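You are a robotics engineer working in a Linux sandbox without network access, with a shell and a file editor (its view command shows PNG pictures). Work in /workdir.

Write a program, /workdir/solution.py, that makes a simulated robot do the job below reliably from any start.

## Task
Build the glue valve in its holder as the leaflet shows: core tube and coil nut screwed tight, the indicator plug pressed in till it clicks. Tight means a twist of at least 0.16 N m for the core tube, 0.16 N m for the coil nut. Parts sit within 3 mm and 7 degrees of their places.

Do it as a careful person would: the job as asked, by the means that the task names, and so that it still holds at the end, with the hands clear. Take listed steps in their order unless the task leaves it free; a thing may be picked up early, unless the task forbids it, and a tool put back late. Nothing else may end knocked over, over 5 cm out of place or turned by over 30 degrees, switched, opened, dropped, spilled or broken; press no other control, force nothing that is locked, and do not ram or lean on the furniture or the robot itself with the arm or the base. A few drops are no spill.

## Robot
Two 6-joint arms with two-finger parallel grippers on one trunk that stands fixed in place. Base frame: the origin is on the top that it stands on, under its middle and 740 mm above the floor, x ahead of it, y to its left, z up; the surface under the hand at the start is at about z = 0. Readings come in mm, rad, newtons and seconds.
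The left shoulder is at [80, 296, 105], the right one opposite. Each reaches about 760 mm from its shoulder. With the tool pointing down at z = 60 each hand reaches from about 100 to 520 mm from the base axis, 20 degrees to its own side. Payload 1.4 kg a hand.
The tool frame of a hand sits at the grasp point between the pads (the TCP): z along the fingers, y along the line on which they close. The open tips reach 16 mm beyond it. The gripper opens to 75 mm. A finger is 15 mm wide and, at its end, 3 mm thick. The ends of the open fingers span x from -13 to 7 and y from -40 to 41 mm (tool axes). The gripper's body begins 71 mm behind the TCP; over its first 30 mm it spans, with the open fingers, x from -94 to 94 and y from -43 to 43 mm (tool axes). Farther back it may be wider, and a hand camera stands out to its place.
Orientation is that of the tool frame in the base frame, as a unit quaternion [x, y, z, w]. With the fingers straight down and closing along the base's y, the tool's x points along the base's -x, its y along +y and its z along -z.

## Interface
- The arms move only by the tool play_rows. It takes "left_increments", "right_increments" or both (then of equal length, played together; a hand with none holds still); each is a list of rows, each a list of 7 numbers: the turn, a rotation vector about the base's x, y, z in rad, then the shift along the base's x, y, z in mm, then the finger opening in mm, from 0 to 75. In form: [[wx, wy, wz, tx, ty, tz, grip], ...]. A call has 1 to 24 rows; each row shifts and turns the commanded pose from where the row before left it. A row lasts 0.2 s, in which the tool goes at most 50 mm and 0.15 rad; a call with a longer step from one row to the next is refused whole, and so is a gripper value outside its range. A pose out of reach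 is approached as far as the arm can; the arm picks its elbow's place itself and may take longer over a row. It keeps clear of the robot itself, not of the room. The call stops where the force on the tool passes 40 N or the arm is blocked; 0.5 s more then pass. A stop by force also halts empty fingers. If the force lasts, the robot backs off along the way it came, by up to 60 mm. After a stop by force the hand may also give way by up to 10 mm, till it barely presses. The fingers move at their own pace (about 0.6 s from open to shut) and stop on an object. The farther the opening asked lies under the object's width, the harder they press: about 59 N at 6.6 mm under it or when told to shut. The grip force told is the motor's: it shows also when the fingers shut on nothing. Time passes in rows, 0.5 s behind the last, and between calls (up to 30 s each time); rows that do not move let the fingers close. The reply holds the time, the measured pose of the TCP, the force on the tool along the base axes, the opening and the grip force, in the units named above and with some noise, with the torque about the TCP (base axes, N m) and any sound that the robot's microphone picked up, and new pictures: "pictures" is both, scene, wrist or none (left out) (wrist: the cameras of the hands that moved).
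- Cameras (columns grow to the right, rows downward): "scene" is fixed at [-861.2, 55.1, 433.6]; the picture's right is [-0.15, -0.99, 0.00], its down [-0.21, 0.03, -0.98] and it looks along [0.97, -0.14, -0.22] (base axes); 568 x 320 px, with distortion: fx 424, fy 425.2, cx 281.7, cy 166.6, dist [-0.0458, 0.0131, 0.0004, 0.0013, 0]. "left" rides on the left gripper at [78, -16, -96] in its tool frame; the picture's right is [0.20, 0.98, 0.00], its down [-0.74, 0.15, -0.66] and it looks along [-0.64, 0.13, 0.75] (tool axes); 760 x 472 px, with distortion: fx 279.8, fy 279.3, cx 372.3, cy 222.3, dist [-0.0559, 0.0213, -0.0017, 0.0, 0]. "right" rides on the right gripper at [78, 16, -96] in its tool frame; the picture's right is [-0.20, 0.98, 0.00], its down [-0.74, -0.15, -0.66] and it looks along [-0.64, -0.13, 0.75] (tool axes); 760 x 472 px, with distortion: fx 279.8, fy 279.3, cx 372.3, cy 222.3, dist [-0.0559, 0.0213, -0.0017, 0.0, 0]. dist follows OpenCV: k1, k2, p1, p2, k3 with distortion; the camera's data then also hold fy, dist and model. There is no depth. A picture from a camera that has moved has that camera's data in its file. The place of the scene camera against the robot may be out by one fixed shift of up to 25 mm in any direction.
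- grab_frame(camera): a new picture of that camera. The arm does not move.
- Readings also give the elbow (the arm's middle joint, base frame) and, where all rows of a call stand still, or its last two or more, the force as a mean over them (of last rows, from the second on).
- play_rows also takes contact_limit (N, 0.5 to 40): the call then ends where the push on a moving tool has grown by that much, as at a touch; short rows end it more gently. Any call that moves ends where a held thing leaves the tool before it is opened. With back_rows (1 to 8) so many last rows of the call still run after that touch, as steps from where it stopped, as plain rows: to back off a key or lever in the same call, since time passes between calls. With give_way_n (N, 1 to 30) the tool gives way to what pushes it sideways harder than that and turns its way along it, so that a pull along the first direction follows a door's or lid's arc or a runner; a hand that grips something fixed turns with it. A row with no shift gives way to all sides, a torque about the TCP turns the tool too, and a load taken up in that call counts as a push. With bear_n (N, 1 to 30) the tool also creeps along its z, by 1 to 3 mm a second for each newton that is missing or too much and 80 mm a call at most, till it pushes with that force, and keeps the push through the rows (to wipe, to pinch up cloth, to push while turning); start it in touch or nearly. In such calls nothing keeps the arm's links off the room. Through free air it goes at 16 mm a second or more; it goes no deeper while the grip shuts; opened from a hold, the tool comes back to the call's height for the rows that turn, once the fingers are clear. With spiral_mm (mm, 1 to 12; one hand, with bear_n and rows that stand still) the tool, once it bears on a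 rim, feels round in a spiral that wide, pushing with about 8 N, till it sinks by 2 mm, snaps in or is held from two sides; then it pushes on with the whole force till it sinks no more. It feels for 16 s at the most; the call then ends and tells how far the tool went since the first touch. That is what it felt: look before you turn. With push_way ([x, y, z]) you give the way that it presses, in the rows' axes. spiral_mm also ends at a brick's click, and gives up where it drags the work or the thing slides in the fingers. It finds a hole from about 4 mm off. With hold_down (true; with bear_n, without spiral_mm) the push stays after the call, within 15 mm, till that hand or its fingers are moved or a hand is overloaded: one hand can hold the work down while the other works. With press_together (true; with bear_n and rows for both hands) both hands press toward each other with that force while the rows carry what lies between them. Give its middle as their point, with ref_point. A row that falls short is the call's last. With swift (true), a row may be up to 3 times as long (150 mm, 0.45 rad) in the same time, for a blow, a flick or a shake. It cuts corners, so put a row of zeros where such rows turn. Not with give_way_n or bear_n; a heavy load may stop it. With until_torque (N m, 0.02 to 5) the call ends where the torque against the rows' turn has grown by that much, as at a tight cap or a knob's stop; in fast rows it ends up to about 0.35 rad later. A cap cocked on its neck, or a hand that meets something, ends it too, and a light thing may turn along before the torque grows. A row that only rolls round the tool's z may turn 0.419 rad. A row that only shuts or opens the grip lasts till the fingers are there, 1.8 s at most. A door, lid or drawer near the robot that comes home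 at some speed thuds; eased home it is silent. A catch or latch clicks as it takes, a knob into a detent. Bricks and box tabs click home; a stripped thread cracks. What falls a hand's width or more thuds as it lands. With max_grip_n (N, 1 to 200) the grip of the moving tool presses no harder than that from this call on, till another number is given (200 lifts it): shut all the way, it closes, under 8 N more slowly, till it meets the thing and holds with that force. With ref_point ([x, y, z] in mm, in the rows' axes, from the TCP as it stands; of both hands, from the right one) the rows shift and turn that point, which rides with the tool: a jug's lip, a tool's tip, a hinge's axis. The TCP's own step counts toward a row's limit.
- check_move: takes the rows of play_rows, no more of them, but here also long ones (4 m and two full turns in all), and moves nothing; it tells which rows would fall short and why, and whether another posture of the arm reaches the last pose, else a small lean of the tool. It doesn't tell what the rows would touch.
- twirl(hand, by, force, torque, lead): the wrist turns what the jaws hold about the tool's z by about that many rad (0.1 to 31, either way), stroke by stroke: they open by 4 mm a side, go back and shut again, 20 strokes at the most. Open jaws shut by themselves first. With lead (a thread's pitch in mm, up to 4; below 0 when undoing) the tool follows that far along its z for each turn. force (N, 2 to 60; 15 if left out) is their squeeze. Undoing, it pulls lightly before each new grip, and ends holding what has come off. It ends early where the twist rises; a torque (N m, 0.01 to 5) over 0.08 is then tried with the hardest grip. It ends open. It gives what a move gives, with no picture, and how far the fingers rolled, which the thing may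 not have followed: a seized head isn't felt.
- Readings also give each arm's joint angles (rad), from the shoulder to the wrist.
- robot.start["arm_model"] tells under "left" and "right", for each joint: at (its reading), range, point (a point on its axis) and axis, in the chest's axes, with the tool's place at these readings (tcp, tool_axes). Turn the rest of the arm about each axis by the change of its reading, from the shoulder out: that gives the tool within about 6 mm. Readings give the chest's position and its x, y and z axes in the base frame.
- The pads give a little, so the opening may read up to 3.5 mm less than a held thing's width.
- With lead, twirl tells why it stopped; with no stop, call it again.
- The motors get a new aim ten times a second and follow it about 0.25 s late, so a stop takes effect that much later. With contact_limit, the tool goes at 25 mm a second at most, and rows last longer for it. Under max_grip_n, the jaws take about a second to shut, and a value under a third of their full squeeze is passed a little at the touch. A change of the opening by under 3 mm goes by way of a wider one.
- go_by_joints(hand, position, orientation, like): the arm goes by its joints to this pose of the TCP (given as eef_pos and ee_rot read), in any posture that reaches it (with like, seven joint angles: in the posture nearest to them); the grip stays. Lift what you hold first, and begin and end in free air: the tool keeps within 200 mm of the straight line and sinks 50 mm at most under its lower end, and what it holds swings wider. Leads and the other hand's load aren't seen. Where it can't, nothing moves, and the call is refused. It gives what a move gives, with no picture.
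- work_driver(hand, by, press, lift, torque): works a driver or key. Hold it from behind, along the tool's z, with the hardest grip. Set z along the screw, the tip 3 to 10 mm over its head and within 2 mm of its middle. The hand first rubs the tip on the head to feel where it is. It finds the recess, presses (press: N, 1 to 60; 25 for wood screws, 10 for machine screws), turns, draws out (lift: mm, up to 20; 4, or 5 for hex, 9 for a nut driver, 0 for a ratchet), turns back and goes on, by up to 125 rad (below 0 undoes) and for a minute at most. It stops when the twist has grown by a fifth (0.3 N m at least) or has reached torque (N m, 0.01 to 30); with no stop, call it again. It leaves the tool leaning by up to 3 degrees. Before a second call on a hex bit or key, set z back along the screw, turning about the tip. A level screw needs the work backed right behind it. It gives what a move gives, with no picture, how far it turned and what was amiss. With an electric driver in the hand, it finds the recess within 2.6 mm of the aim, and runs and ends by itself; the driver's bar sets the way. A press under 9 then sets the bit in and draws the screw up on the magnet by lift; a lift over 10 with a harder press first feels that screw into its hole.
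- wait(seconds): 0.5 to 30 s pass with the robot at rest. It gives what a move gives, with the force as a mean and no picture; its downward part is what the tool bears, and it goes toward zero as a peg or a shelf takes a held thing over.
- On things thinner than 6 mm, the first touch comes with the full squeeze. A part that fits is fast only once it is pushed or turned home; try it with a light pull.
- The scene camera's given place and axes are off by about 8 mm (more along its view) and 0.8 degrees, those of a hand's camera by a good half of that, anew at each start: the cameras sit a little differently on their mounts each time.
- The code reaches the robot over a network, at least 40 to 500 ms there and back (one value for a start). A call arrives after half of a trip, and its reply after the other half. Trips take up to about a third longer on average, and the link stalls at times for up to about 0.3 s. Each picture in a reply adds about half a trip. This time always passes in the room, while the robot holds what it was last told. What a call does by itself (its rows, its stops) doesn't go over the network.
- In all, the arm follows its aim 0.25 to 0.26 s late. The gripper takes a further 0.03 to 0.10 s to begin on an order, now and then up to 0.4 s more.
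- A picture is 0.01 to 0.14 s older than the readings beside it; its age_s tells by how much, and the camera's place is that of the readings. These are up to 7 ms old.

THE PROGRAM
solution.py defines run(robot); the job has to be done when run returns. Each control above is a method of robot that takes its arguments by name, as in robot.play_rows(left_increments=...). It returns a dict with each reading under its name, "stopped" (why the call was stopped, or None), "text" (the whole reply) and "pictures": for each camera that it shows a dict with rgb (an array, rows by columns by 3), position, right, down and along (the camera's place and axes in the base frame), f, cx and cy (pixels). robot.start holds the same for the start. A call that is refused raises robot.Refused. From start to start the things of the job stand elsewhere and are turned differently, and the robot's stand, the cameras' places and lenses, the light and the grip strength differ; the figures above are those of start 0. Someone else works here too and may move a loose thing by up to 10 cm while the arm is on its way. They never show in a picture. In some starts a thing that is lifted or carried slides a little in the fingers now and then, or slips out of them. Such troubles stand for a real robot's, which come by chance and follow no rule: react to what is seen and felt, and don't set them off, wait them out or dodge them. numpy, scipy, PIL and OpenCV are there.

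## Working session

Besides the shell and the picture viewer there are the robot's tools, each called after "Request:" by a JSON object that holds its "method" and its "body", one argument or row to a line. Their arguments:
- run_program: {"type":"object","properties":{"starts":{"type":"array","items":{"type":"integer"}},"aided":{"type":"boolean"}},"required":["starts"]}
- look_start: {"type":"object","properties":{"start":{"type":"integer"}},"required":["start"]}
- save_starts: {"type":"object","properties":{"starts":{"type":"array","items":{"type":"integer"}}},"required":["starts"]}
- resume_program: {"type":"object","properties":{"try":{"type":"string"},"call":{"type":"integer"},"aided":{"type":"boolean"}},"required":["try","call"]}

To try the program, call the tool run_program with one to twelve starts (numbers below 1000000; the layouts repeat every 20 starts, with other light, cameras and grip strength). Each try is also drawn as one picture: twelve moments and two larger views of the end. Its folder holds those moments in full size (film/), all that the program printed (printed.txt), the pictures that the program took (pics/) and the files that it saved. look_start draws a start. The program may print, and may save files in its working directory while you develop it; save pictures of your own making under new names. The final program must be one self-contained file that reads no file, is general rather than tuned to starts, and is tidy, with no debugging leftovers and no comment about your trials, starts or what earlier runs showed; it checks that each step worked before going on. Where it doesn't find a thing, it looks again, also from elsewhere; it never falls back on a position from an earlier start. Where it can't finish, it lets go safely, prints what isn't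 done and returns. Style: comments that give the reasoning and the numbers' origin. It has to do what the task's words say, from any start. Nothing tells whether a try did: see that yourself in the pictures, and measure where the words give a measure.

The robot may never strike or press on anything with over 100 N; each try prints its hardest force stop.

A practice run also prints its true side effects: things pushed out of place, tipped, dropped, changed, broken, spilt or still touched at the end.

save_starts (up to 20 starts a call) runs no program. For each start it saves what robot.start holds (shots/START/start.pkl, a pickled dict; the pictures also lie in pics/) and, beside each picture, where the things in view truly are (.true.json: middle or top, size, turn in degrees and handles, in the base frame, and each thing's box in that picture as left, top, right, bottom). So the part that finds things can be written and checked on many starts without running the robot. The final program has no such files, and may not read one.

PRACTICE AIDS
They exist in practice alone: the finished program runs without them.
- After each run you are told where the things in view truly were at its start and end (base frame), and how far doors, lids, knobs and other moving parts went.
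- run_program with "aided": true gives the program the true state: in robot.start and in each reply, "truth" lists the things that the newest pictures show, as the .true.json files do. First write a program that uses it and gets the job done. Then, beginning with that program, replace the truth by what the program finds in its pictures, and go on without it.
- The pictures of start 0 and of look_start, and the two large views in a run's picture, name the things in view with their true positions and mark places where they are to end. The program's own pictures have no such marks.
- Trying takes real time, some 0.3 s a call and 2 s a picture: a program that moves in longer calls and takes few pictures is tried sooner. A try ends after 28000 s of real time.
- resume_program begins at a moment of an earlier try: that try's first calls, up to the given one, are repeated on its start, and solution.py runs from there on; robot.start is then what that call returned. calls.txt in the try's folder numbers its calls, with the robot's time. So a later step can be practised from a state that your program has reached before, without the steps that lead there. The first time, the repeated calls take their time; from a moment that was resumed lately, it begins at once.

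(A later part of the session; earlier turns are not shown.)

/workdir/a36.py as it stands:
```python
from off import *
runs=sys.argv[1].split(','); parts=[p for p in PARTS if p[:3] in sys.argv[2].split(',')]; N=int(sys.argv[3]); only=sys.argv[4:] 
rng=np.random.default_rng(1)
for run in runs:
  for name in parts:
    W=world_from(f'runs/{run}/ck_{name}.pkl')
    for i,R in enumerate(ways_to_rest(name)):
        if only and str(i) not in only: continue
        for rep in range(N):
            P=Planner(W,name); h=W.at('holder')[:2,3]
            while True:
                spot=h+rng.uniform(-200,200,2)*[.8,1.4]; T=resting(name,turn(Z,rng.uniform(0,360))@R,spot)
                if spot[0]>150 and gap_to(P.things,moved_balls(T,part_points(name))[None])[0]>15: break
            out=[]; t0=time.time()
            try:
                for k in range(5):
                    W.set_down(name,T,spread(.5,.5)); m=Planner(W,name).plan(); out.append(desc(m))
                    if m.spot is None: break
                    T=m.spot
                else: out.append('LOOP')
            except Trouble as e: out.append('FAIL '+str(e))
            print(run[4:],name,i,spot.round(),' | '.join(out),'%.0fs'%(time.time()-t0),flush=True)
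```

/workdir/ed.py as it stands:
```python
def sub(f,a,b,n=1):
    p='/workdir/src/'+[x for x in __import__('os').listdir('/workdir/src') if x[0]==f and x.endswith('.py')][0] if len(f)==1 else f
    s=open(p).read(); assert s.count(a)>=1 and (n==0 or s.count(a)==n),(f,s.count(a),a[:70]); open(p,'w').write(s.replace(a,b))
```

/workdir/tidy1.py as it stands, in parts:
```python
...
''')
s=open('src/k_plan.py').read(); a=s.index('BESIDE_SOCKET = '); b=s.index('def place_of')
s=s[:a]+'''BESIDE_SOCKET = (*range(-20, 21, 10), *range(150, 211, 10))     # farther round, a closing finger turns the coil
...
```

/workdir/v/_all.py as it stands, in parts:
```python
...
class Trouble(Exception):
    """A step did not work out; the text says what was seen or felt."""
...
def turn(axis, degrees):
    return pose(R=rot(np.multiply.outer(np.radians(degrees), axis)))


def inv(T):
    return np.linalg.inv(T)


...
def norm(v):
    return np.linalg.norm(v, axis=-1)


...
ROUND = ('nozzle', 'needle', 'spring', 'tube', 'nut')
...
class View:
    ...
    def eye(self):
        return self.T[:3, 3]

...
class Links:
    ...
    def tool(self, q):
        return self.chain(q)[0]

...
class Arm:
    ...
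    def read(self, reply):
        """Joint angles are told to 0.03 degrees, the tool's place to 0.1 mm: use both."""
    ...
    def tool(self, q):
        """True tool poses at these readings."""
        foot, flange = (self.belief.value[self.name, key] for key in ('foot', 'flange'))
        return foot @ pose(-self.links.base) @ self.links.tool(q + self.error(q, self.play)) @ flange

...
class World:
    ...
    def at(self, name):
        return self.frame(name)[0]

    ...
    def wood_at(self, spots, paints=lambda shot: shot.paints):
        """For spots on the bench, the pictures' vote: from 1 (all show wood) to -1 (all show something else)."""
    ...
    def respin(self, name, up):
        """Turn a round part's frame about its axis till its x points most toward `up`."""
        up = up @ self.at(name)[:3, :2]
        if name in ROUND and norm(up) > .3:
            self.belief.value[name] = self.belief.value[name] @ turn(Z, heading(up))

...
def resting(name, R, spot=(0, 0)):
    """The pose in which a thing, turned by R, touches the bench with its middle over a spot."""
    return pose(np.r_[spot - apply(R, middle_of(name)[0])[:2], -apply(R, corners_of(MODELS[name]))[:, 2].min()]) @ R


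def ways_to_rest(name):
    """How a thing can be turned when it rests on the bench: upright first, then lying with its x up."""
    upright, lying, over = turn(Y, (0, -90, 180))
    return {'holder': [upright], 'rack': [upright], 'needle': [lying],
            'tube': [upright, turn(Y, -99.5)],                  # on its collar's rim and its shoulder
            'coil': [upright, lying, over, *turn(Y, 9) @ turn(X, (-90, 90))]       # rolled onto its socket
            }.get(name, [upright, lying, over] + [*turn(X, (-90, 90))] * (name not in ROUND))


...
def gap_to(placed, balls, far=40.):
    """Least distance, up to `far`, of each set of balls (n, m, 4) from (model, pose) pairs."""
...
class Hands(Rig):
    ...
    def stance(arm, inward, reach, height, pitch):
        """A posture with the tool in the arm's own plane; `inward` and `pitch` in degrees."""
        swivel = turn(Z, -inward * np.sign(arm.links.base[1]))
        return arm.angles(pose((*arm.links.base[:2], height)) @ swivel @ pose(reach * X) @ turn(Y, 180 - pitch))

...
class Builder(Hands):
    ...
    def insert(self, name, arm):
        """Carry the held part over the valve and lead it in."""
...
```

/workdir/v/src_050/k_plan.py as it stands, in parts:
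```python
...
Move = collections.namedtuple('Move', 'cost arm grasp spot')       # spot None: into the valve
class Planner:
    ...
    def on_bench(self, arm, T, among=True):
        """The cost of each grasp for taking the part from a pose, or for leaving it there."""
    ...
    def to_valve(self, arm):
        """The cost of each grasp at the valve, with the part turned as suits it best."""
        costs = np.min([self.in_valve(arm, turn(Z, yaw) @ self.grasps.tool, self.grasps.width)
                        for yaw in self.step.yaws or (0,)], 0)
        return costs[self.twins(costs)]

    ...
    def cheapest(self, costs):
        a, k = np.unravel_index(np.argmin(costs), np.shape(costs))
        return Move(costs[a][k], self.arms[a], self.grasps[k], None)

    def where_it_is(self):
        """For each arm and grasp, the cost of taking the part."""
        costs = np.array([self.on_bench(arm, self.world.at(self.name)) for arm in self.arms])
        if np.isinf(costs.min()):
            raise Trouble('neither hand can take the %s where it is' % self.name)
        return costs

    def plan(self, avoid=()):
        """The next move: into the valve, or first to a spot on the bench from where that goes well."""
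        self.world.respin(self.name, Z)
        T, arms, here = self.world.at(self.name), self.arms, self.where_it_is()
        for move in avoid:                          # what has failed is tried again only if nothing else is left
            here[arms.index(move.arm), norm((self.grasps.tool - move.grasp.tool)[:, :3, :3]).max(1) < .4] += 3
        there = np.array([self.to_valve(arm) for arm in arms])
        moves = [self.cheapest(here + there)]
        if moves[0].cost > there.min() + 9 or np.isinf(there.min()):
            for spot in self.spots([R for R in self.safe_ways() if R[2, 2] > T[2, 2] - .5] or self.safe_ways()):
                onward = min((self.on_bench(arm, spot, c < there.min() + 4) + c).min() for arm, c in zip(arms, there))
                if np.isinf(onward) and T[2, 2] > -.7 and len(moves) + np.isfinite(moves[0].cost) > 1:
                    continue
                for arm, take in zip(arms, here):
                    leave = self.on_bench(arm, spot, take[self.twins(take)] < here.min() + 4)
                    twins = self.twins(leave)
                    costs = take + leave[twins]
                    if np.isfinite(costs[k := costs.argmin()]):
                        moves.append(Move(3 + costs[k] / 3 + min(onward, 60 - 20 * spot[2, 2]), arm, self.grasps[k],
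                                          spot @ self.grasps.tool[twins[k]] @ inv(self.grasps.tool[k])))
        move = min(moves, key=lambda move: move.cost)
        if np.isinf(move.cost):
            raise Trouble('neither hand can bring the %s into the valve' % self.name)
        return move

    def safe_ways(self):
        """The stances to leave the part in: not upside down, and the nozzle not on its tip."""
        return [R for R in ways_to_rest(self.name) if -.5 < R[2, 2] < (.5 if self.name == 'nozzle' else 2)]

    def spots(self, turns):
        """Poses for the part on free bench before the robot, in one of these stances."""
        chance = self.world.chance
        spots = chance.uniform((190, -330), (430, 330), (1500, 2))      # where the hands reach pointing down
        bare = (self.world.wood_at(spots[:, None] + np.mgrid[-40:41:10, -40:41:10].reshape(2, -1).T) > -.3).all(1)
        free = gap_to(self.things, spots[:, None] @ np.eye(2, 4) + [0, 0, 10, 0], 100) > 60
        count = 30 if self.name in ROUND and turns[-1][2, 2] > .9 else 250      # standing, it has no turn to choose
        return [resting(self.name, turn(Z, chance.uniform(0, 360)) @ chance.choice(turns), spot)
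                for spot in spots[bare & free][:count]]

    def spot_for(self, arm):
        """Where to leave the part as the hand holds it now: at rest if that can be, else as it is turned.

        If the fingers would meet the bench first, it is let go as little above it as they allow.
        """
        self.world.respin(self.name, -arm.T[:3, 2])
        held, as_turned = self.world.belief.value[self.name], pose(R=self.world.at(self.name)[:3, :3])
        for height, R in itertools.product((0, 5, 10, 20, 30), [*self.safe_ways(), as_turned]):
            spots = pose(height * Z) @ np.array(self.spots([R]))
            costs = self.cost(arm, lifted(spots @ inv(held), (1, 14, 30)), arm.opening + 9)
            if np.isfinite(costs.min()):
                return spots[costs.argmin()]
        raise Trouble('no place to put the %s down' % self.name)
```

```bash
cd /workdir; python3 - <<'E'
import sys; sys.path.insert(0,'/workdir')
from ed import sub
s=open('src/k_plan.py').read()
a=s.index('    def plan(self, avoid=()):'); b=s.index('    def spot_for(self, arm):')
new='''    def plan(self, avoid=()):
        """The next move: into the valve, or first to a spot on the bench from where that goes well."""
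        self.world.respin(self.name, Z)
        here, there = self.where_it_is(), np.array([self.to_valve(arm) for arm in self.arms])
        for move in avoid:                          # what has failed is tried again only if nothing else is left
            here[self.arms.index(move.arm), norm((self.grasps.tool - move.grasp.tool)[:, :3, :3]).max(1) < .4] += 3
        move = self.cheapest(here + there)
        # The easy grasps come first. To turn a fallen part over it may take an awkward one.
        for margin, good_enough in (4, min(there.min() + 9, 35)), (40, 35):
            if move.cost > good_enough:
                move = min([move, *self.detours(here, there, margin)], key=lambda move: move.cost)
        if np.isinf(move.cost):
            raise Trouble('neither hand can bring the %s into the valve' % self.name)
        return move

    def detours(self, here, there, margin):
        """Moves to other spots and stances, with the grasps that cost up to `margin` more than the easiest.

        A spot with no way on from it costs 60, less if the part stands upright there.
        """
        up = self.world.at(self.name)[2, 2]
        ways = [R for R in self.safe_ways() if -.5 < R[2, 2] - up < 1.5] or self.safe_ways()    # a quarter turn a move
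        for spot in (spot for R in ways for spot in self.spots(R, 250 // len(ways))):
            moves = []
            for arm, take in zip(self.arms, here):
                leave = self.on_bench(arm, spot, take[self.twins(take)] < here.min() + margin)
                twins = self.twins(leave)
                costs = take + leave[twins]
                if np.isfinite(costs[k := costs.argmin()]):
                    moves.append(Move(3 + costs[k] / 3, arm, self.grasps[k],
                                      spot @ self.grasps.tool[twins[k]] @ inv(self.grasps.tool[k])))
            if moves:
                onward = min((self.on_bench(arm, spot, cost < there.min() + margin) + cost).min()
                             for arm, cost in zip(self.arms, there))
                yield from (move._replace(cost=move.cost + min(onward, 60 - 20 * spot[2, 2])) for move in moves)

    def safe_ways(self):
        """The stances to leave the part in: not upside down, and the nozzle not on its tip."""
        return [R for R in ways_to_rest(self.name) if -.5 < R[2, 2] < (.5 if self.name == 'nozzle' else 2)]

    def spots(self, R, count=250):
        """Poses for the part on free bench before the robot, in one stance."""
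        chance = self.world.chance
        spots = chance.uniform((190, -330), (430, 330), (1500, 2))      # where the hands reach pointing down
        bare = (self.world.wood_at(spots[:, None] + np.mgrid[-40:41:10, -40:41:10].reshape(2, -1).T) > -.3).all(1)
        free = gap_to(self.things, spots[:, None] @ np.eye(2, 4) + [0, 0, 10, 0], 100) > 60
        count = 30 if self.name in ROUND and R[2, 2] > .9 else count        # standing, it has no turn to choose
        return [resting(self.name, turn(Z, chance.uniform(0, 360)) @ R, spot) for spot in spots[bare & free][:count]]

'''
open('src/k_plan.py','w').write(s[:a]+new+s[b:])
sub('k','np.array(self.spots([R]))','np.array(self.spots(R))')
sub('h',"""'needle': [lying],
""","""'needle': [lying], 'spring': [upright, lying],
""")
E
awk 'length>120 {print FILENAME": "FNR}' src/*.py
(timeout 400 python3 a36.py 047_start65 noz,nut,plu,spr 2 1 2 4 > /tmp/o0 2>&1 &  timeout 400 python3 a36.py 047_start62 bod,coi,nee 2 1 2 3 4 > /tmp/o1 2>&1; wait); cat /tmp/o0 /tmp/o1 | cut -c1-250
```

```text
start65 nozzle 1 [174. 172.] 14.7 l lean 98 h 32.9 w 13 -> [227. 149.] z0 | 9.5 r lean -52 h 35.3 w 13 13s
start65 nozzle 1 [ 254. -160.] 9.7 r lean -52 h 35.3 w 13 3s
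start65 nozzle 2 [ 331. -185.] FAIL neither hand can bring the nozzle into the valve 10s
start65 nozzle 2 [414.  93.] FAIL neither hand can bring the nozzle into the valve 7s
start65 spring 1 [178.  46.] 13.6 r lean -90 h 15.3 w 12 -> [ 389. -309.] z0 | 8.6 r lean -52 h 17.4 w 12 10s
start65 spring 1 [186. 109.] 10.2 l lean -68 h 16.6 w 12 1s
start65 nut 1 [ 355. -105.] 9.2 r lean 98 h 11.0 w 26 -> [214. -27.] z0 | 5.3 l lean -52 h 11.0 w 26 8s
start65 nut 1 [213. 209.] 7.5 l lean -60 h 11.0 w 26 1s
start65 nut 2 [ 417. -143.] FAIL neither hand can bring the nut into the valve 5s
start65 nut 2 [ 227. -205.] FAIL neither hand can bring the nut into the valve 4s
start65 plug 1 [441. 241.] 13.9 l lean 120 h 22.0 w 18 -> [208. 217.] z0 | 9.1 l lean 68 h 22.0 w 18 2s
start65 plug 1 [ 254. -246.] 11.5 r lean 90 h 22.0 w 18 -> [ 216. -157.] z0 | 7.9 l lean -52 h 22.0 w 18 1s
start65 plug 2 [396. 218.] FAIL neither hand can bring the plug into the valve 1s
start65 plug 2 [235. 108.] FAIL neither hand can bring the plug into the valve 1s
start65 plug 4 [174. 127.] 14.0 r lean -52 h 28.2 w 22 1s
start65 plug 4 [430. 246.] 20.0 l lean -75 h 27.0 w 22 -> [ 259. -156.] z0 | 13.4 r lean -52 h 28.2 w 22 3s
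start62 body 1 [384. 384.] 18.1 l lean -45 h 34.9 w 20 -> [240.  26.] z1 | 3.8 l lean -7 h 20.0 w 36 6s
start62 body 1 [485.  81.] 25.7 l lean 112 h 20.0 w 36 -> [257. -53.] z0 | 21.6 r lean 52 h 21.2 w 36 4s
start62 body 2 [229. 274.] FAIL neither hand can bring the body into the valve 1s
start62 body 2 [326. 294.] FAIL neither hand can bring the body into the valve 2s
start62 body 3 [309. -58.] 26.8 r lean 90 h 33.5 w 20 -> [ 173. -169.] z0 | 21.3 l lean 60 h 33.5 w 20 5s
start62 body 3 [240. 211.] 20.1 l lean 60 h 33.5 w 20 1s
start62 body 4 [268. 311.] 80.2 l lean -90 h 17.9 w 36 -> [194.  35.] z0 | 24.8 l lean 52 h 34.7 w 20 -> [242. -17.] z1 | 4.2 l lean -7 h 20.0 w 36 5s
start62 body 4 [ 282. -102.] 17.7 r lean -45 h 34.9 w 20 -> [217. -22.] z1 | 3.6 l lean -7 h 20.0 w 36 4s
start62 coil 1 [ 309. -144.] 7.6 l lean -52 h 20.0 w 36 0s
start62 coil 1 [290. 210.] 6.1 l lean -52 h 20.0 w 36 0s
start62 coil 2 [229. 229.] FAIL neither hand can bring the coil into the valve 2s
start62 coil 2 [300. 282.] FAIL neither hand can bring the coil into the valve 2s
start62 coil 3 [ 487. -113.] 67.9 r lean 105 h 34.5 w 36 -> [ 327. -259.] z0 | 66.1 r lean 90 h 34.5 w 36 -> [ 242. -228.] z0 | 66.1 r lean 90 h 34.5 w 36 -> [ 290. -190.] z0 | 66.1 r lean 90 h 34.5 w 36 -> [ 240. -177.] z0 | 19.4 l lean -45 h 34.5 w
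start62 coil 3 [274.  62.] 19.3 r lean -45 h 34.5 w 36 -> [252. -76.] z1 | 4.9 l lean 15 h 20.0 w 36 5s
start62 coil 4 [443. -48.] 33.0 r lean 105 h 34.5 w 36 -> [193.  37.] z0 | 13.8 l lean 68 h 35.3 w 36 3s
start62 coil 4 [223.  -1.] 14.9 l lean 68 h 35.3 w 36 1s
```

Request:
{"method": "save_starts", "body": {
  "starts": [103,116]
}}

```text
shots/103: start.pkl, pics/000_scene.true.json, pics/000_right.true.json, pics/000_left.true.json
shots/116: start.pkl, pics/000_scene.true.json, pics/000_right.true.json, pics/000_left.true.json
```

```bash
cd /workdir && ls && wc -l src/*.py && cat src/k_plan.py
```

```text
a1.py
a10.py
a11.py
a12.py
a13.py
a14.py
a15.py
a16.py
a17.py
a18.py
a19.py
a2.py
a20.py
a21.py
a22.py
a23.py
a24.py
a25.py
a26.py
a27.py
a28.py
a29.py
a3.py
a30.py
a31.py
a32.py
a33.py
a34.py
a35.py
a36.py
a4.py
a5.py
a6.py
a7.py
a8.py
a9.py
b.sh
dev
ed.py
ld.py
lib.py
m.sh
mk.py
mont.py
obs.py
off.py
pics
rp.py
runs
shapes.py
shots
solution.py
src
start0
t1.py
t10.py
t11.py
t2.py
t3.py
t4.py
t5.py
t6.py
t7.py
t8.py
t9.py
tab.py
tidy1.py
trace.txt
u1.py
u10.py
u11.py
u12.py
u13.py
u14.py
u15.py
u16.py
u2.py
u3.py
u4.py
u5.py
u6.py
u7.py
u8.py
u9.py
v
w1.py
w2.py
w3.py
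w4.py
w5.py
w6.py
w7.py
w8.py
w9.py
x1.py
x2.py
x3.py
x4.py
x5.py
x6.py
y1.py
y2.py
y3.py
y4.py
y5.py
y6.py
y7.py
z1.py
z2.py
z3.py
z4.py
z5.py
z6.py
z7.py
z8.py
   114 src/a_head.py
   116 src/b_solids.py
    91 src/c_models.py
   152 src/d_view.py
    76 src/e_links.py
   141 src/f_belief.py
   280 src/g_world.py
   203 src/h_find.py
    79 src/i_room.py
   194 src/j_motion.py
   258 src/k_plan.py
   180 src/l_handle.py
   292 src/m_build.py
   144 src/n_task.py
  2320 total


# ---------------------------------------------------------------- where parts go, and how to hold them

class Step:
    """How a part goes in: its nose (a height on it) enters at the mouth (a point) of its mate.

    Depths count down from there; they follow from the parts' sizes.
      clear    it passes over what is built so far
      gates    pairs: it has to be lined up, and it is through
      lead     the hand has to bring it this far
      enough   seen this deep, it is past any catch, or on its thread
      seat     it ends
    A grip is: the height of the pads on it, its width there, directions, and how poor a hold that is.
    `yaws` are its allowed turns against the mate, if it is not round; `squeeze` is in N.
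    """

    def __init__(self, mate, mouth, nose, depths, grips, yaws=None, squeeze=30, gates=((0, 2.5),)):
        self.mate, self.mouth, self.nose = mate, mouth, nose
        self.clear, self.lead, self.enough, self.seat = depths
        self.grips, self.yaws, self.squeeze, self.gates = grips, yaws, squeeze, gates


ANY = range(0, 360, 10)
BESIDE_SOCKET = (*range(-20, 21, 10), *range(150, 211, 10))     # farther round, a closing finger turns the coil
STEPS = {
    'body': Step('holder', (0, 0, 35.8), 0, (-7, 10, 8, 10),
                 [(20, 36, (0, 180), 0), (33.5, 19.7, ANY, 3)], yaws=(0,)),
    'nozzle': Step('body', (0, 0, 35.3), 20.8, (-28, 3.5, 24, 26.5),
                   [(33.2, 12.9, ANY, 0), (25.5, 12.9, ANY, 2), (13, 7.2, ANY, 4)], gates=((0, 1.5),)),
    'needle': Step('body', (0, 0, 35.3), 14.8, (-22, 6, 6, 8.5),
                   [(30, 12.6, ANY, 0), (20, 12.6, ANY, 3)]),
    'spring': Step('needle', (0, 0, 48), 0, (-8, 6, 4.5, 8),
                   [(15.3, 12, ANY, 0), (8, 12, ANY, 3)], squeeze=15),
    'tube': Step('body', (0, 0, 35.7), 0, (-42, 6.5, 4.5, 9.7),
                 [(28, 18, ANY, 0)], gates=((-24, -20), (0, 2.5))),         # over the spring, then over the collar
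    'coil': Step('tube', (0, 0, 50), 0, (-22, 36, 33, 36),
                 [(20, 35.8, BESIDE_SOCKET, 0), (34.5, 35.8, ANY, 4)], yaws=(180,)),
    'nut': Step('tube', (0, 0, 65), 0, (-7, 6, 4, 14),
                [(11, 26.2, ANY, 0), (7, 26.2, ANY, 3)]),
    'plug': Step('coil', (33.3, 0, 26), 0, (-17, 8, 5.5, 8),
                 [(22, 17.8, (0, 180), 0), (27, 21.6, (90, 270), 3)], yaws=(0, 180)),
}


def place_of(world, name, depth, yaw=0):
    """A part's pose on its way into the valve."""
    step = STEPS[name]
    mouth = apply(world.at(step.mate), step.mouth)
    facing = heading(world.at('coil' if name == 'plug' else 'holder')[:, 0])
    return pose(mouth - (depth + step.nose) * Z) @ turn(Z, facing + yaw)


def depth_of(world, name):
    return place_of(world, name, 0)[2, 3] - world.at(name)[2, 3]


def at_valve(world, name):
    """Whether a part is on, in or over its place."""
    return norm((world.last_seen(name) - place_of(world, name, 0))[:2, 3]) < 15


def lifted(T, heights):
    """Poses (..., 4, 4) raised by each of some heights: (..., n, 4, 4)."""
    return pose(np.outer(heights, Z)) @ T[..., None, :, :]


@functools.lru_cache
def grasps_of(name):
    """All ways to hold a part, as a table.

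    `tool` is the tool's pose in the part's frame. Grasps of one `kind` (the index of their first row)
    differ only by a turn about the part's axis. A thin part that lies is held by the very ends of the
    pads (`back`), and one that has rolled against something, as a last resort, from end to end.
    """
    rows, part = [], [(MODELS[name], np.eye(4))]
    for height, width, directions, poor in STEPS[name].grips:
        for lean, back in itertools.product(np.arange(-150, 151, 7.5), (0, 2, 3.5) if width < 14 else (0, 2)):
            if not back or 40 < abs(lean) < 140:
                tools = pose(height * Z) @ turn(Z, directions) @ turn(Y, 180 - lean) @ pose(-PAD - back * Z)
                free = gap_to(part, moved_balls(tools, hand_balls(width + 2))) > .5
                # The hand may come 4 mm too deep; a finger should not then land on the part.
                risky = gap_to(part, moved_balls(tools @ pose(4 * Z), hand_balls(width + 12))) < .5
                kind = len(rows)
                rows += [(tools[k], width, kind, poor + back / 2 + 8 * risky[k]) for k in np.flatnonzero(free)]
    length = 2 * middle_of(name)[0][2]
    for way in (90, -90) if length < 60 else ():
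        kind, tools = len(rows), pose(length / 2 * Z) @ turn(Z, ANY) @ turn(X, way) @ pose(-PAD - 2 * Z)
        rows += [(tool, length, kind, 25) for tool in tools]
    return np.rec.array(rows, [('tool', float, (4, 4)), ('width', float), ('kind', int), ('poor', float)])


Move = collections.namedtuple('Move', 'cost arm grasp spot')       # spot None: into the valve


class Planner:
    """Chooses arms and grasps for a part. `spent` (mm and degrees) is taken off the safety margins."""

    def __init__(self, world, name, spent=0):
        self.world, self.name, self.step, self.grasps, self.spent = world, name, STEPS[name], grasps_of(name), spent
        self.things, self.arms = world.placed(but=[name]), list(world.arms.values())

    def cost(self, arm, poses, openings):
        """How poorly an arm can run through each row of tool poses; infinite if it can't.

        The margins are what the arm may stray: 3 degrees to the joints' limits, 1 mm at the
        fingertips, which the camera watches, and 5 mm for the rest. The elbow stays bent by 30 degrees.
        """
        q = arm.angles(poses)
        slack = np.minimum(arm.links.slack(q), np.nan_to_num(q[..., 2]) / DEG - 30).min(1)
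        ok = (slack + self.spent > 3.5) & (abs(np.diff(q, axis=1)).max((1, 2)) < 1)
        cost = np.full(len(poses), np.inf)
        if ok.any():
            balls = moved_balls(poses[ok], hand_balls(np.broadcast_to(openings, ok.shape)[ok, None]))
            tips = balls[:, :, FINGERTIP]
            rest = np.concatenate([balls[:, :, ~FINGERTIP], link_balls(arm, q[ok])[:, :, 3:]], 2)
            gap, floor = gap_to(self.things, tips).min(1), height_of(tips).min(1)
            other = self.world.other(arm)
            wide = np.min([gap_to(self.things, rest), height_of(rest)], (0, 2))
            wide = np.minimum(wide, gap_to_arm(other, other.home, rest[:, 0]) + 5)
            reach = norm(poses[ok, 0, :2, 3] - arm.links.base[:2])
            posture = norm(np.c_[q[ok, 0, 4:] / DEG / [60, 100], np.maximum(reach - 400, 0) / 100]) ** 2
            margins = np.c_[slack[ok] - 3, gap - 1, floor - .7, wide - 5] + self.spent
            with np.errstate(divide='ignore'):
                tight = [4, 1.5, 1, 10] / np.maximum(margins, 0)
            # What looks like clutter may be the floor beyond the bench's edge, so it only weighs heavily.
            cost[ok] = posture + tight.sum(1) + 25 * (self.world.gap_to_clutter(rest[:, 0]) < 10)
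        return cost

    def on_bench(self, arm, T, among=True):
        """The cost of each grasp for taking the part from a pose, or for leaving it there."""
        tools = T @ self.grasps.tool
        ok = among & (abs(tools[:, 2, 1]) < .08) & (tools[:, 2, 2] < -.5)       # pads upright, hand from above
        cost = np.full(len(tools), np.inf)
        if ok.any():
            cost[ok] = self.cost(arm, lifted(tools[ok], (0, 14, 30)), self.grasps.width[ok] + 12)
        return cost + self.grasps.poor + 6 * (1 + tools[:, 2, 2])

    def in_valve(self, arm, tools, widths):
        """The cost of leading the part in with these tool poses (in the frame of its place)."""
        low = place_of(self.world, self.name, self.step.lead) @ tools
        ok = low[:, 2, 2] < -.3
        cost = np.full(len(tools), np.inf)
        cost[ok] = self.cost(arm, lifted(low[ok], np.linspace(0, self.step.lead - self.step.clear, 3)),
                             np.broadcast_to(widths, ok.shape)[ok] + 6)
        # A camera that looks from above tells best how far the part is off to the side.
        sight = low[:, :3, :3] @ unit(PAD - arm.belief.value[arm.name, 'camera'][:3, 3])
        return cost + 4 * (1 - sight[:, 2] ** 2) + 2 * (1 + low[:, 2, 2])

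    def to_valve(self, arm):
        """The cost of each grasp at the valve, with the part turned as suits it best."""
        costs = np.min([self.in_valve(arm, turn(Z, yaw) @ self.grasps.tool, self.grasps.width)
                        for yaw in self.step.yaws or (0,)], 0)
        return costs[self.twins(costs)]

    def twins(self, costs):
        """A round part looks the same in all grasps of a kind: for each grasp, the cheapest of those."""
        if self.name not in ROUND:
            return np.arange(len(costs))
        return np.lexsort((costs, self.grasps.kind))[self.grasps.kind]

    def best_yaw(self, arm):
        """How to turn the part in the valve, as it sits in the hand now."""
        yaws = np.array(self.step.yaws or range(0, 360, 5))
        costs = self.in_valve(arm, turn(Z, yaws) @ inv(self.world.belief.value[self.name]), arm.opening)
        return yaws[costs.argmin()] if np.isfinite(costs.min()) else None

    def strokes(self, height, width):
        """The arm, and tool poses in the part's frame, that turn it farthest clockwise in one go.

        With the hand upright the wrist's roll does that; far from the shoulder the hand has to lean.
        """
        place, options = place_of(self.world, self.name, self.step.seat), []
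        for arm, lean in itertools.product(self.arms, np.arange(-45, 46, 7.5)):
            tools = pose(height * Z) @ turn(Z, range(720, 0, -6)) @ turn(Y, 180 - lean) @ pose(-PAD)
            fine = np.tile(self.cost(arm, lifted(place @ tools[:60], (0, 10)), width + 14) < 6, 2)
            smooth = abs(np.diff(arm.angles(place @ tools), axis=0)).max(1) < .25
            runs = np.split(np.arange(120), np.flatnonzero(~(fine[:-1] & fine[1:] & smooth)) + 1)
            run = max(runs, key=len)
            options.append((len(run) - abs(lean) / 4, arm, tools[run]))
        _, arm, tools = max(options, key=lambda option: option[0] - 99 * (len(option[2]) < 8))
        if len(tools) < 8:
            raise Trouble('neither hand has room to turn the %s' % self.name)
        return arm, tools

    def cheapest(self, costs):
        a, k = np.unravel_index(np.argmin(costs), np.shape(costs))
        return Move(costs[a][k], self.arms[a], self.grasps[k], None)

    def where_it_is(self):
        """For each arm and grasp, the cost of taking the part."""
        costs = np.array([self.on_bench(arm, self.world.at(self.name)) for arm in self.arms])
        if np.isinf(costs.min()):
            raise Trouble('neither hand can take the %s where it is' % self.name)
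        return costs

    def plan(self, avoid=()):
        """The next move: into the valve, or first to a spot on the bench from where that goes well."""
        self.world.respin(self.name, Z)
        here, there = self.where_it_is(), np.array([self.to_valve(arm) for arm in self.arms])
        for move in avoid:                          # what has failed is tried again only if nothing else is left
            here[self.arms.index(move.arm), norm((self.grasps.tool - move.grasp.tool)[:, :3, :3]).max(1) < .4] += 3
        move = self.cheapest(here + there)
        # The easy grasps come first. To turn a fallen part over it may take an awkward one.
        for margin, good_enough in (4, min(there.min() + 9, 35)), (40, 35):
            if move.cost > good_enough:
                move = min([move, *self.detours(here, there, margin)], key=lambda move: move.cost)
        if np.isinf(move.cost):
            raise Trouble('neither hand can bring the %s into the valve' % self.name)
        return move

    def detours(self, here, there, margin):
        """Moves to other spots and stances, with the grasps that cost up to `margin` more than the easiest.

        A spot with no way on from it costs 60, less if the part stands upright there.
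        """
        up = self.world.at(self.name)[2, 2]
        ways = [R for R in self.safe_ways() if -.5 < R[2, 2] - up < 1.5] or self.safe_ways()    # a quarter turn a move
        for spot in (spot for R in ways for spot in self.spots(R, 250 // len(ways))):
            moves = []
            for arm, take in zip(self.arms, here):
                leave = self.on_bench(arm, spot, take[self.twins(take)] < here.min() + margin)
                twins = self.twins(leave)
                costs = take + leave[twins]
                if np.isfinite(costs[k := costs.argmin()]):
                    moves.append(Move(3 + costs[k] / 3, arm, self.grasps[k],
                                      spot @ self.grasps.tool[twins[k]] @ inv(self.grasps.tool[k])))
            if moves:
                onward = min((self.on_bench(arm, spot, cost < there.min() + margin) + cost).min()
                             for arm, cost in zip(self.arms, there))
                yield from (move._replace(cost=move.cost + min(onward, 60 - 20 * spot[2, 2])) for move in moves)

    def safe_ways(self):
        """The stances to leave the part in: not upside down, and the nozzle not on its tip."""
        return [R for R in ways_to_rest(self.name) if -.5 < R[2, 2] < (.5 if self.name == 'nozzle' else 2)]

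    def spots(self, R, count=250):
        """Poses for the part on free bench before the robot, in one stance."""
        chance = self.world.chance
        spots = chance.uniform((190, -330), (430, 330), (1500, 2))      # where the hands reach pointing down
        bare = (self.world.wood_at(spots[:, None] + np.mgrid[-40:41:10, -40:41:10].reshape(2, -1).T) > -.3).all(1)
        free = gap_to(self.things, spots[:, None] @ np.eye(2, 4) + [0, 0, 10, 0], 100) > 60
        count = 30 if self.name in ROUND and R[2, 2] > .9 else count        # standing, it has no turn to choose
        return [resting(self.name, turn(Z, chance.uniform(0, 360)) @ R, spot) for spot in spots[bare & free][:count]]

    def spot_for(self, arm):
        """Where to leave the part as the hand holds it now: at rest if that can be, else as it is turned.

        If the fingers would meet the bench first, it is let go as little above it as they allow.
        """
        self.world.respin(self.name, -arm.T[:3, 2])
        held, as_turned = self.world.belief.value[self.name], pose(R=self.world.at(self.name)[:3, :3])
        for height, R in itertools.product((0, 5, 10, 20, 30), [*self.safe_ways(), as_turned]):
            spots = pose(height * Z) @ np.array(self.spots(R))
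            costs = self.cost(arm, lifted(spots @ inv(held), (1, 14, 30)), arm.opening + 9)
            if np.isfinite(costs.min()):
                return spots[costs.argmin()]
        raise Trouble('no place to put the %s down' % self.name)
```

```bash
cd /workdir && cat a36.py && cat off.py && cat mk.py && cat b.sh
```

```text
from off import *
runs=sys.argv[1].split(','); parts=[p for p in PARTS if p[:3] in sys.argv[2].split(',')]; N=int(sys.argv[3]); only=sys.argv[4:] 
rng=np.random.default_rng(1)
for run in runs:
  for name in parts:
    W=world_from(f'runs/{run}/ck_{name}.pkl')
    for i,R in enumerate(ways_to_rest(name)):
        if only and str(i) not in only: continue
        for rep in range(N):
            P=Planner(W,name); h=W.at('holder')[:2,3]
            while True:
                spot=h+rng.uniform(-200,200,2)*[.8,1.4]; T=resting(name,turn(Z,rng.uniform(0,360))@R,spot)
                if spot[0]>150 and gap_to(P.things,moved_balls(T,part_points(name))[None])[0]>15: break
            out=[]; t0=time.time()
            try:
                for k in range(5):
                    W.set_down(name,T,spread(.5,.5)); m=Planner(W,name).plan(); out.append(desc(m))
                    if m.spot is None: break
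                    T=m.spot
                else: out.append('LOOP')
            except Trouble as e: out.append('FAIL '+str(e))
            print(run[4:],name,i,spot.round(),' | '.join(out),'%.0fs'%(time.time()-t0),flush=True)
from rp import *
def world_from(path):
    d=os.path.dirname(path); n,value,P,car,arms,rest=pickle.load(open(path,'rb')); W=World(pickle.load(open(d+'/first.pkl','rb')))
    W.belief.value.update(value); W.belief.P=P; W.carrier={k:v and W.arms[v] for k,v in car.items()}; W.__dict__.update(rest)
    for h,x in arms.items(): W.arms[h].__dict__.update(x)
    for h,(q,play),p in pickle.load(open(d+'/shots.pkl','rb')): a=W.arms[h]; a.q,a.play,a.opening=q,play,75; W.shots.append(Shot(p,a))
    for h,x in arms.items(): W.arms[h].__dict__.update(x)
    return W
def desc(m):
    G=m.grasp.tool
    return '%.1f %s lean %.0f h %.1f w %.0f'%(m.cost,m.arm.name[0],np.copysign(angle_between(G[:3,2],-Z),-G[2,0]),apply(G,PAD)[2],m.grasp.width)+('' if m.spot is None else ' -> %s z%.0f'%(m.spot[:2,3].round(),m.spot[2,2]))
def world_at(run,part,call):
    """world of a checkpoint, moved on to the newest look at or before a call"""
    W=world_from(f'runs/{run}/ck_{part}.pkl'); L=pickle.load(open(f'runs/{run}/log.pkl','rb')); base=0
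    for n in range(call,0,-1):
        if 'world' in L[n]: break
    value,car=L[n]['world'][:2]; W.belief.value.update(value); W.carrier={k:v and W.arms[v] for k,v in car.items()}
    for a in W.arms.values(): a.read(L[call]['rep'])
    g=Job.__new__(Job); g.world=W; return g,W
import glob,sys
def source(skip=()):
    return ''.join(open(f).read() for f in sorted(glob.glob('/workdir/src/[a-z]_*.py')) if f.split('/')[-1][0] not in skip)
if __name__=='__main__':
    s=source()
    for f in sys.argv[1:]: s+='\n\n'+open(f).read()
    compile(s,'solution.py','exec'); open('/workdir/solution.py','w').write(s); print(s.count('\n'),'lines')
cd /workdir; python3 mk.py dev/log.py dev/common.py dev/${1:-e2}.py
```

```bash
cd /workdir && cat src/a_head.py src/b_solids.py src/c_models.py
```

```text
"""Build the glue valve in its holder with two soft arms and their hand cameras.

The arms' readings are degrees off and their joints stick, while the fits have less than a
millimetre of play. So nothing is done by dead reckoning:

1. Both hand cameras look round. Models of the holder and the parts are found by their paints
   and laid on the pictures' edges.
2. One Kalman filter holds the poses of all things and the errors of arms and cameras. Each
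   picture corrects it, so a held part is always aimed against what it goes into.
3. The parts go in as the leaflet orders: body, nozzle, needle, spring, core tube (screwed),
   coil, nut (screwed), plug (pressed). One that can't go in as it lies is first put down anew.
4. Each step is checked by eye, twist or ear. After a trouble the hands are emptied, what has
   moved or fallen is looked for again, and the step is planned afresh.

Units are mm, rad and N; a pose is a 4 x 4 matrix; a small change of a pose is a
shift of its origin followed by a rotation vector (six numbers).
"""
import collections
import contextlib
import functools
import itertools

import cv2
import numpy as np
from scipy.spatial import ConvexHull

HANDS = ('right', 'left')
DEG = np.pi / 180
X, Y, Z = np.eye(3)


class Trouble(Exception):
    """A step did not work out; the text says what was seen or felt."""


class NotFound(Trouble):
    """A whole search has not shown a thing."""


# ---------------------------------------------------------------- poses

def skew(v):
    return np.cross(np.eye(3), np.asarray(v, float)[..., None, :])


def rot(v):
    """Rotation matrix of a rotation vector, or of a stack of them."""
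    K = skew(v)
    a = np.linalg.norm(v, axis=-1)[..., None, None]
    return np.eye(3) + np.sinc(a / np.pi) * K + np.sinc(a / 2 / np.pi) ** 2 / 2 * K @ K


def rotvec(T):
    return cv2.Rodrigues(np.ascontiguousarray(T[:3, :3]))[0].ravel()


def pose(p=(0, 0, 0), R=np.eye(3)):
    T = np.zeros(np.broadcast_shapes(np.shape(p)[:-1], R.shape[:-2]) + (4, 4))
    T[..., :3, :3], T[..., :3, 3], T[..., 3, 3] = R, p, 1
    return T


def turn(axis, degrees):
    return pose(R=rot(np.multiply.outer(np.radians(degrees), axis)))


def inv(T):
    return np.linalg.inv(T)


def apply(T, points):
    return np.asarray(points, float) @ T[:3, :3].T + T[:3, 3]


def norm(v):
    return np.linalg.norm(v, axis=-1)


def unit(v):
    return v / np.maximum(norm(v), 1e-12)[..., None]


def nudge(T, change):
    return pose(T[:3, 3] + change[:3], rot(change[3:]) @ T[:3, :3])


def change_to(T, start):
    """The change that nudges `start` to T."""
    return np.r_[T[:3, 3] - start[:3, 3], rotvec(T[:3, :3] @ start[:3, :3].T)]


def carry(lever):
    """Maps the change of a pose to that of a point fixed to it, `lever` away."""
    M = np.eye(6)
    M[:3, 3:] = -skew(lever)
    return M


def twice(T):
    """Turns both halves of a change by the rotation of T."""
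    return np.kron(np.eye(2), T[:3, :3])


def spread(mm, degrees):
    """Covariance of a pose from standard deviations (one number or three each)."""
    return np.diag(np.r_[np.ones(3) * mm, np.ones(3) * degrees * DEG] ** 2)


def heading(v):
    return np.degrees(np.arctan2(v[1], v[0]))


def angle_between(u, v):
    return np.degrees(np.arccos(np.clip(unit(u) @ unit(v), -1, 1)))


# ---------------------------------------------------------------- solids
# A model is a list of solids. Each solid tells the edges that an eye sees of it,
# where rays hit it, and how far points are from it.

class Lathe:
    """A turned solid: (radius, height) points, up the outside and then inward. The rings at `mute` don't show."""

    def __init__(self, paint, profile, T=np.eye(4), mute=()):
        self.paint, self.profile, self.T, self.back = paint, np.array(profile, float), T, inv(T)
        self.rings = [p for i, p in enumerate(self.profile) if p[0] > .5 and i not in mute]
        (r0, z0), (r1, z1) = self.profile[:-1].T, self.profile[1:].T
        self.bands = np.array([r0, z0, r1, z1])
        self.walls = self.bands[:, z1 > z0] if (z1 > z0).any() else self.bands
        angles = np.radians(range(0, 360, 30))
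        self.corners = apply(T, [(r * np.cos(a), r * np.sin(a), z) for r, z in profile for a in angles])

    def edges(self, eye, gap):
        eye = apply(self.back, eye)
        points, ways = [np.zeros((0, 3))], [np.zeros((0, 3))]
        for r, z in self.rings:
            a = np.linspace(0, 2 * np.pi, max(8, int(2 * np.pi * r / gap)), endpoint=False)
            points.append(np.c_[r * np.cos(a), r * np.sin(a), z + 0 * a])
            ways.append(np.c_[-np.sin(a), np.cos(a), 0 * a])
        for r0, z0, r1, z1 in self.walls.T:
            if z1 - z0 < .9:
                continue
            # A cone's outline lies where its tangent plane passes through the eye.
            c = (r0 + (r1 - r0) * (eye[2] - z0) / (z1 - z0)) / max(norm(eye[:2]), 1e-6)
            for a in np.arctan2(eye[1], eye[0]) + np.arccos(c) * np.array([1, -1]) if abs(c) < 1 else ():
                out = np.array([np.cos(a), np.sin(a), 0])
                add_line(points, ways, r0 * out + z0 * Z, r1 * out + z1 * Z, gap)
        return apply(self.T, np.vstack(points)), np.vstack(ways) @ self.T[:3, :3].T

    def hit(self, eye, rays):
        e, d = apply(self.back, eye), rays @ self.T[:3, :3]
        r0, z0, r1, z1 = self.bands[:, :, None]
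        rise = np.where(z1 == z0, 1e-3, z1 - z0)
        slope = (r1 - r0) / rise
        u, w = r0 + slope * (e[2] - z0), slope * d[:, 2]
        a, b, c = d[:, 0] ** 2 + d[:, 1] ** 2 - w * w, d[:, :2] @ e[:2] - u * w, e[:2] @ e[:2] - u * u
        with np.errstate(all='ignore'):
            t = (np.sqrt(b * b - a * c) * [[[1]], [[-1]]] - b) / a
            share = (e[2] + t * d[:, 2] - z0) / rise
            return np.where((share >= 0) & (share <= 1) & (t > 0), t, np.inf).min((0, 1))

    def distance(self, points):
        p = apply(self.back, points)
        r0, z0, r1, z1 = self.walls[:, :, None]
        aside, along = norm(p[:, :2]) - np.maximum(r0, r1), np.maximum(z0 - p[:, 2], p[:, 2] - z1)
        outside = np.hypot(np.maximum(aside, 0), np.maximum(along, 0))
        return (outside + np.minimum(np.maximum(aside, along), 0)).min(0)


class Hull:
    """A convex solid. `lines` is 'all', 'outline' or None: the edges that show."""

    def __init__(self, paint, corners, lines='all'):
        self.paint, self.corners, self.lines = paint, np.array(corners, float), lines
        hull = ConvexHull(self.corners)
        self.faces = hull.equations
        self.creases = sorted(
            (*sorted(np.delete(corner_ids, k)), f, g)
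            for f, (corner_ids, beside) in enumerate(zip(hull.simplices, hull.neighbors))
            for k, g in enumerate(beside) if g > f and self.faces[f, :3] @ self.faces[g, :3] < .9999)

    def edges(self, eye, gap):
        points, ways = [np.zeros((0, 3))], [np.zeros((0, 3))]
        front = self.faces @ np.r_[eye, 1] > 0
        for i, j, f, g in self.creases if self.lines else ():
            if front[f] != front[g] or front[f] and self.lines == 'all':
                add_line(points, ways, self.corners[i], self.corners[j], gap)
        return np.vstack(points), np.vstack(ways)

    def hit(self, eye, rays):
        rate = rays @ self.faces[:, :3].T
        t = -(self.faces @ np.r_[eye, 1]) / np.where(rate == 0, 1e-12, rate)
        enter, leave = np.where(rate < 0, t, -np.inf).max(1), np.where(rate >= 0, t, np.inf).min(1)
        return np.where((enter < leave) & (enter > 0), enter, np.inf)

    def distance(self, points):
        return (points @ self.faces[:, :3].T + self.faces[:, 3]).max(1)


def add_line(points, ways, a, b, gap):
    n = int(norm(b - a) / gap + .5)
    points.append(a + np.outer((np.arange(n) + .5) / max(n, 1), b - a))
    ways.append(np.tile(unit(b - a), (n, 1)))


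def box(paint, x, y, z, lines='all'):
    return Hull(paint, list(itertools.product(x, y, z)), lines)


def corners_of(model):
    return np.vstack([solid.corners for solid in model])


def cast(placed, eye, rays):
    """How far each ray gets among (model, pose) pairs, and the paint that it meets (0: none)."""
    reach, paint = np.full(len(rays), np.inf), np.zeros(len(rays), np.uint8)
    for model, T in placed:
        e, d = apply(inv(T), eye), rays @ T[:3, :3]
        corners = corners_of(model)
        middle = (corners.min(0) + corners.max(0)) / 2 - e
        near = np.flatnonzero(middle @ middle - (d @ middle) ** 2 < norm(corners - e - middle).max() ** 2)
        for solid in model if len(near) else ():
            far = solid.hit(e, d[near])
            first = far < reach[near]
            reach[near[first]], paint[near[first]] = far[first], solid.paint
    return reach, paint


def first_hit(placed, eye, rays):
    return cast(placed, eye, rays)[0]


# ---------------------------------------------------------------- the things' shapes
# Measured in close pictures. A part's origin is the middle of its lower end, z is its axis as
# it sits in the valve, and x points to the red inlet or the socket.

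WOOD, BLUE, BRASS, GREY, BLACK, RED, HIDDEN = range(7)      # the paints that are told apart
MIRROR = 7                          # polished walls, which show the wood or the ceiling


def holder_model():
    """A bolted plate with a block on it. The block has a square pocket, and a notch toward x."""
    plate, floor, top = 6.7, 24.5, 35.8             # heights
    block, pocket, notch = 27, 18.9, 8.9            # half widths
    model = [box(RED, (-62, 62), (-44, 44), (0, plate)),
             box(GREY, (-block, block), (-block, block), (plate, floor)),
             box(GREY, (-block, -pocket), (-block, block), (floor, top)),
             box(GREY, (-28, 28), (-39, -33.5), (plate, plate + .1), None),       # the lettering
             Lathe(BLACK, [(6, floor + .1), (0, floor + .1)])]                    # the hole for the nozzle
    for s in (1, -1):
        model += [box(GREY, (-pocket, block), (s * pocket, s * block), (floor, top)),
                  box(GREY, (pocket, block), (s * notch, s * pocket), (floor, top))]
        for x in (52.2, -52.2):
            T = pose((x, s * 34.1, plate))
            model += [Lathe(GREY, [(7.1, 0), (7.1, 1.75), (0, 1.75)], T, mute=(0,)),
                      Lathe(GREY, [(4.7, 1.75), (4.7, 5.75), (0, 5.75)], T, mute=(0, 1))]
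    return model


PAD = np.array([2.3, 0, 10])        # the middle of a pad's end, in the tool frame


@functools.lru_cache(100)
def hand_model(opening):
    """The fingers, their rail and the motor, in the tool frame."""
    model = [box(BLACK, (-72, -10), (-64, 64), (-84, -60), None),
             box(BLACK, (-78, -8), (-43, 43), (-130, -84), None)]
    for s in (1, -1):
        tip = [(7.2, 3.2, 16.2), (7.2, -.2, 16.2), (-2.7, -.5, 13.8), (-2.7, 2.6, 13.8)]
        knee = [(7.4, 6.2, -8), (7.4, 0, -8), (-21.6, -.3, -8), (-21.6, 3, -8)]
        root = [(7.4, 26, -58), (7.4, 3.5, -58), (-62, 1.4, -58), (-62, 10, -58)]
        model += [Hull(BLACK, (np.array(ends + knee) + Y * opening / 2) * [1, s, 1], 'outline')
                  for ends in (tip, root)]
    return model


def along_x(height):
    return pose((0, 0, height)) @ turn(Y, 90)


def band(paint, radius, low, high):
    """A stripe round a turned part."""
    return Lathe(paint, [(radius + .05, low), (radius + .05, high)])


MODELS = {
    'holder': holder_model(),
    'body': [box(BLUE, (-18, 18), (-18, 18), (0, 26)),
             Lathe(GREY, [(9.85, 26), (9.85, 35.7), (6.75, 35.7), (6.75, 26)], mute=(3,)),
             Lathe(BRASS, [(6.2, 18), (6.2, 28.8), (0, 28.8)], along_x(11)),
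             Lathe(RED, [(4.5, 28.8), (4.5, 33), (0, 33)], along_x(11))],
    'nozzle': [Lathe(BRASS, [(0, 0), (.85, 0), (3.6, 8.3), (3.6, 20.5), (6.45, 20.8), (6.45, 34), (3.85, 34),
                             (0, 26)], mute=(2, 3))],
    'needle': [Lathe(GREY, [(0, 0), (.6, 0), (1.1, 2), (1.1, 14.3), (6.3, 14.8), (6.3, 40), (2.9, 40), (2.9, 48),
                            (0, 48)], mute=(2, 3)),
               band(BLACK, 6.3, 30.1, 32.8)],
    'spring': [Lathe(GREY, [(6, 0), (6, 18), (4.4, 18), (4.4, 0)], mute=(0, 3))],
    'tube': [Lathe(MIRROR, [(0, 0), (15, 0), (15, 13)]),
             Lathe(GREY, [(15, 13), (14.5, 13.9), (9, 13.9)], mute=(0, 1)),
             Lathe(MIRROR, [(9, 13.9), (9, 48.7)], mute=(0,)),
             Lathe(GREY, [(9, 48.7), (7.9, 50.2), (4, 50.2), (4, 63.1), (2.9, 65), (0, 65)], mute=(0,))],
    'coil': [Lathe(BLACK, [(0, 0), (17.9, 0), (17.9, 35.8), (9.5, 35.8), (9.5, 0)], mute=(4,)),
             band(BRASS, 17.9, 27.6, 33.1), band(WOOD, 17.9, 2, 8.6),
             box(BLACK, (14, 44.8), (-10.9, 10.9), (6.3, 26)),
             box(BLACK, (24.8, 40.8), (-5.5, 5.5), (25, 26.05))],
    'nut': [Lathe(BRASS, [(0, 0), (10, 0), (10, 5.3), (13.1, 5.6), (13.1, 15), (12.3, 16), (4.6, 16), (4.6, 0)],
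                  mute=(1, 2, 7))],
    'plug': [box(GREY, (-10.8, 10.8), (-8.9, 8.9), (9, 32.8)),
             Lathe(BRASS, [(3.2, 32.8), (3.2, 35), (0, 35)], mute=(1,)),
             box(BLACK, (-7.5, 7.5), (-5, 5), (0, 9))],
    'rack': [box(BLACK, (-90, 90), (-26, 26), (0, 30))],
    'leaflet': [Hull(HIDDEN, [(x, y, z) for x in (-216, 216) for y, z in ((-98, 0), (40, 275), (96, 0))]),
                box(HIDDEN, (-2000, 2000), (100, 300), (0, 2000))],         # the wall behind it
}
# The mast and the arms' feet, as thick as the robot's own guard takes them (asked with check_move).
MOUNTS = [Lathe(HIDDEN, [(62, 0), (62, 130), (34, 150), (34, 900)]),
          *(Lathe(HIDDEN, [(76, 0), (76, 105), (0, 105)], pose((60, y, 0))) for y in (-300, 300)),
          *(box(HIDDEN, (22, 102), (y - 97, y + 97), (0, 8)) for y in (-300, 300))], np.eye(4)
PARTS = ('body', 'nozzle', 'needle', 'spring', 'tube', 'coil', 'nut', 'plug')     # the leaflet's order
ROUND = ('nozzle', 'needle', 'spring', 'tube', 'nut')
LOOSE = ('rack', 'plug', 'spring', 'body', 'coil', 'nut', 'nozzle', 'tube', 'needle')   # the easily mistaken last
```

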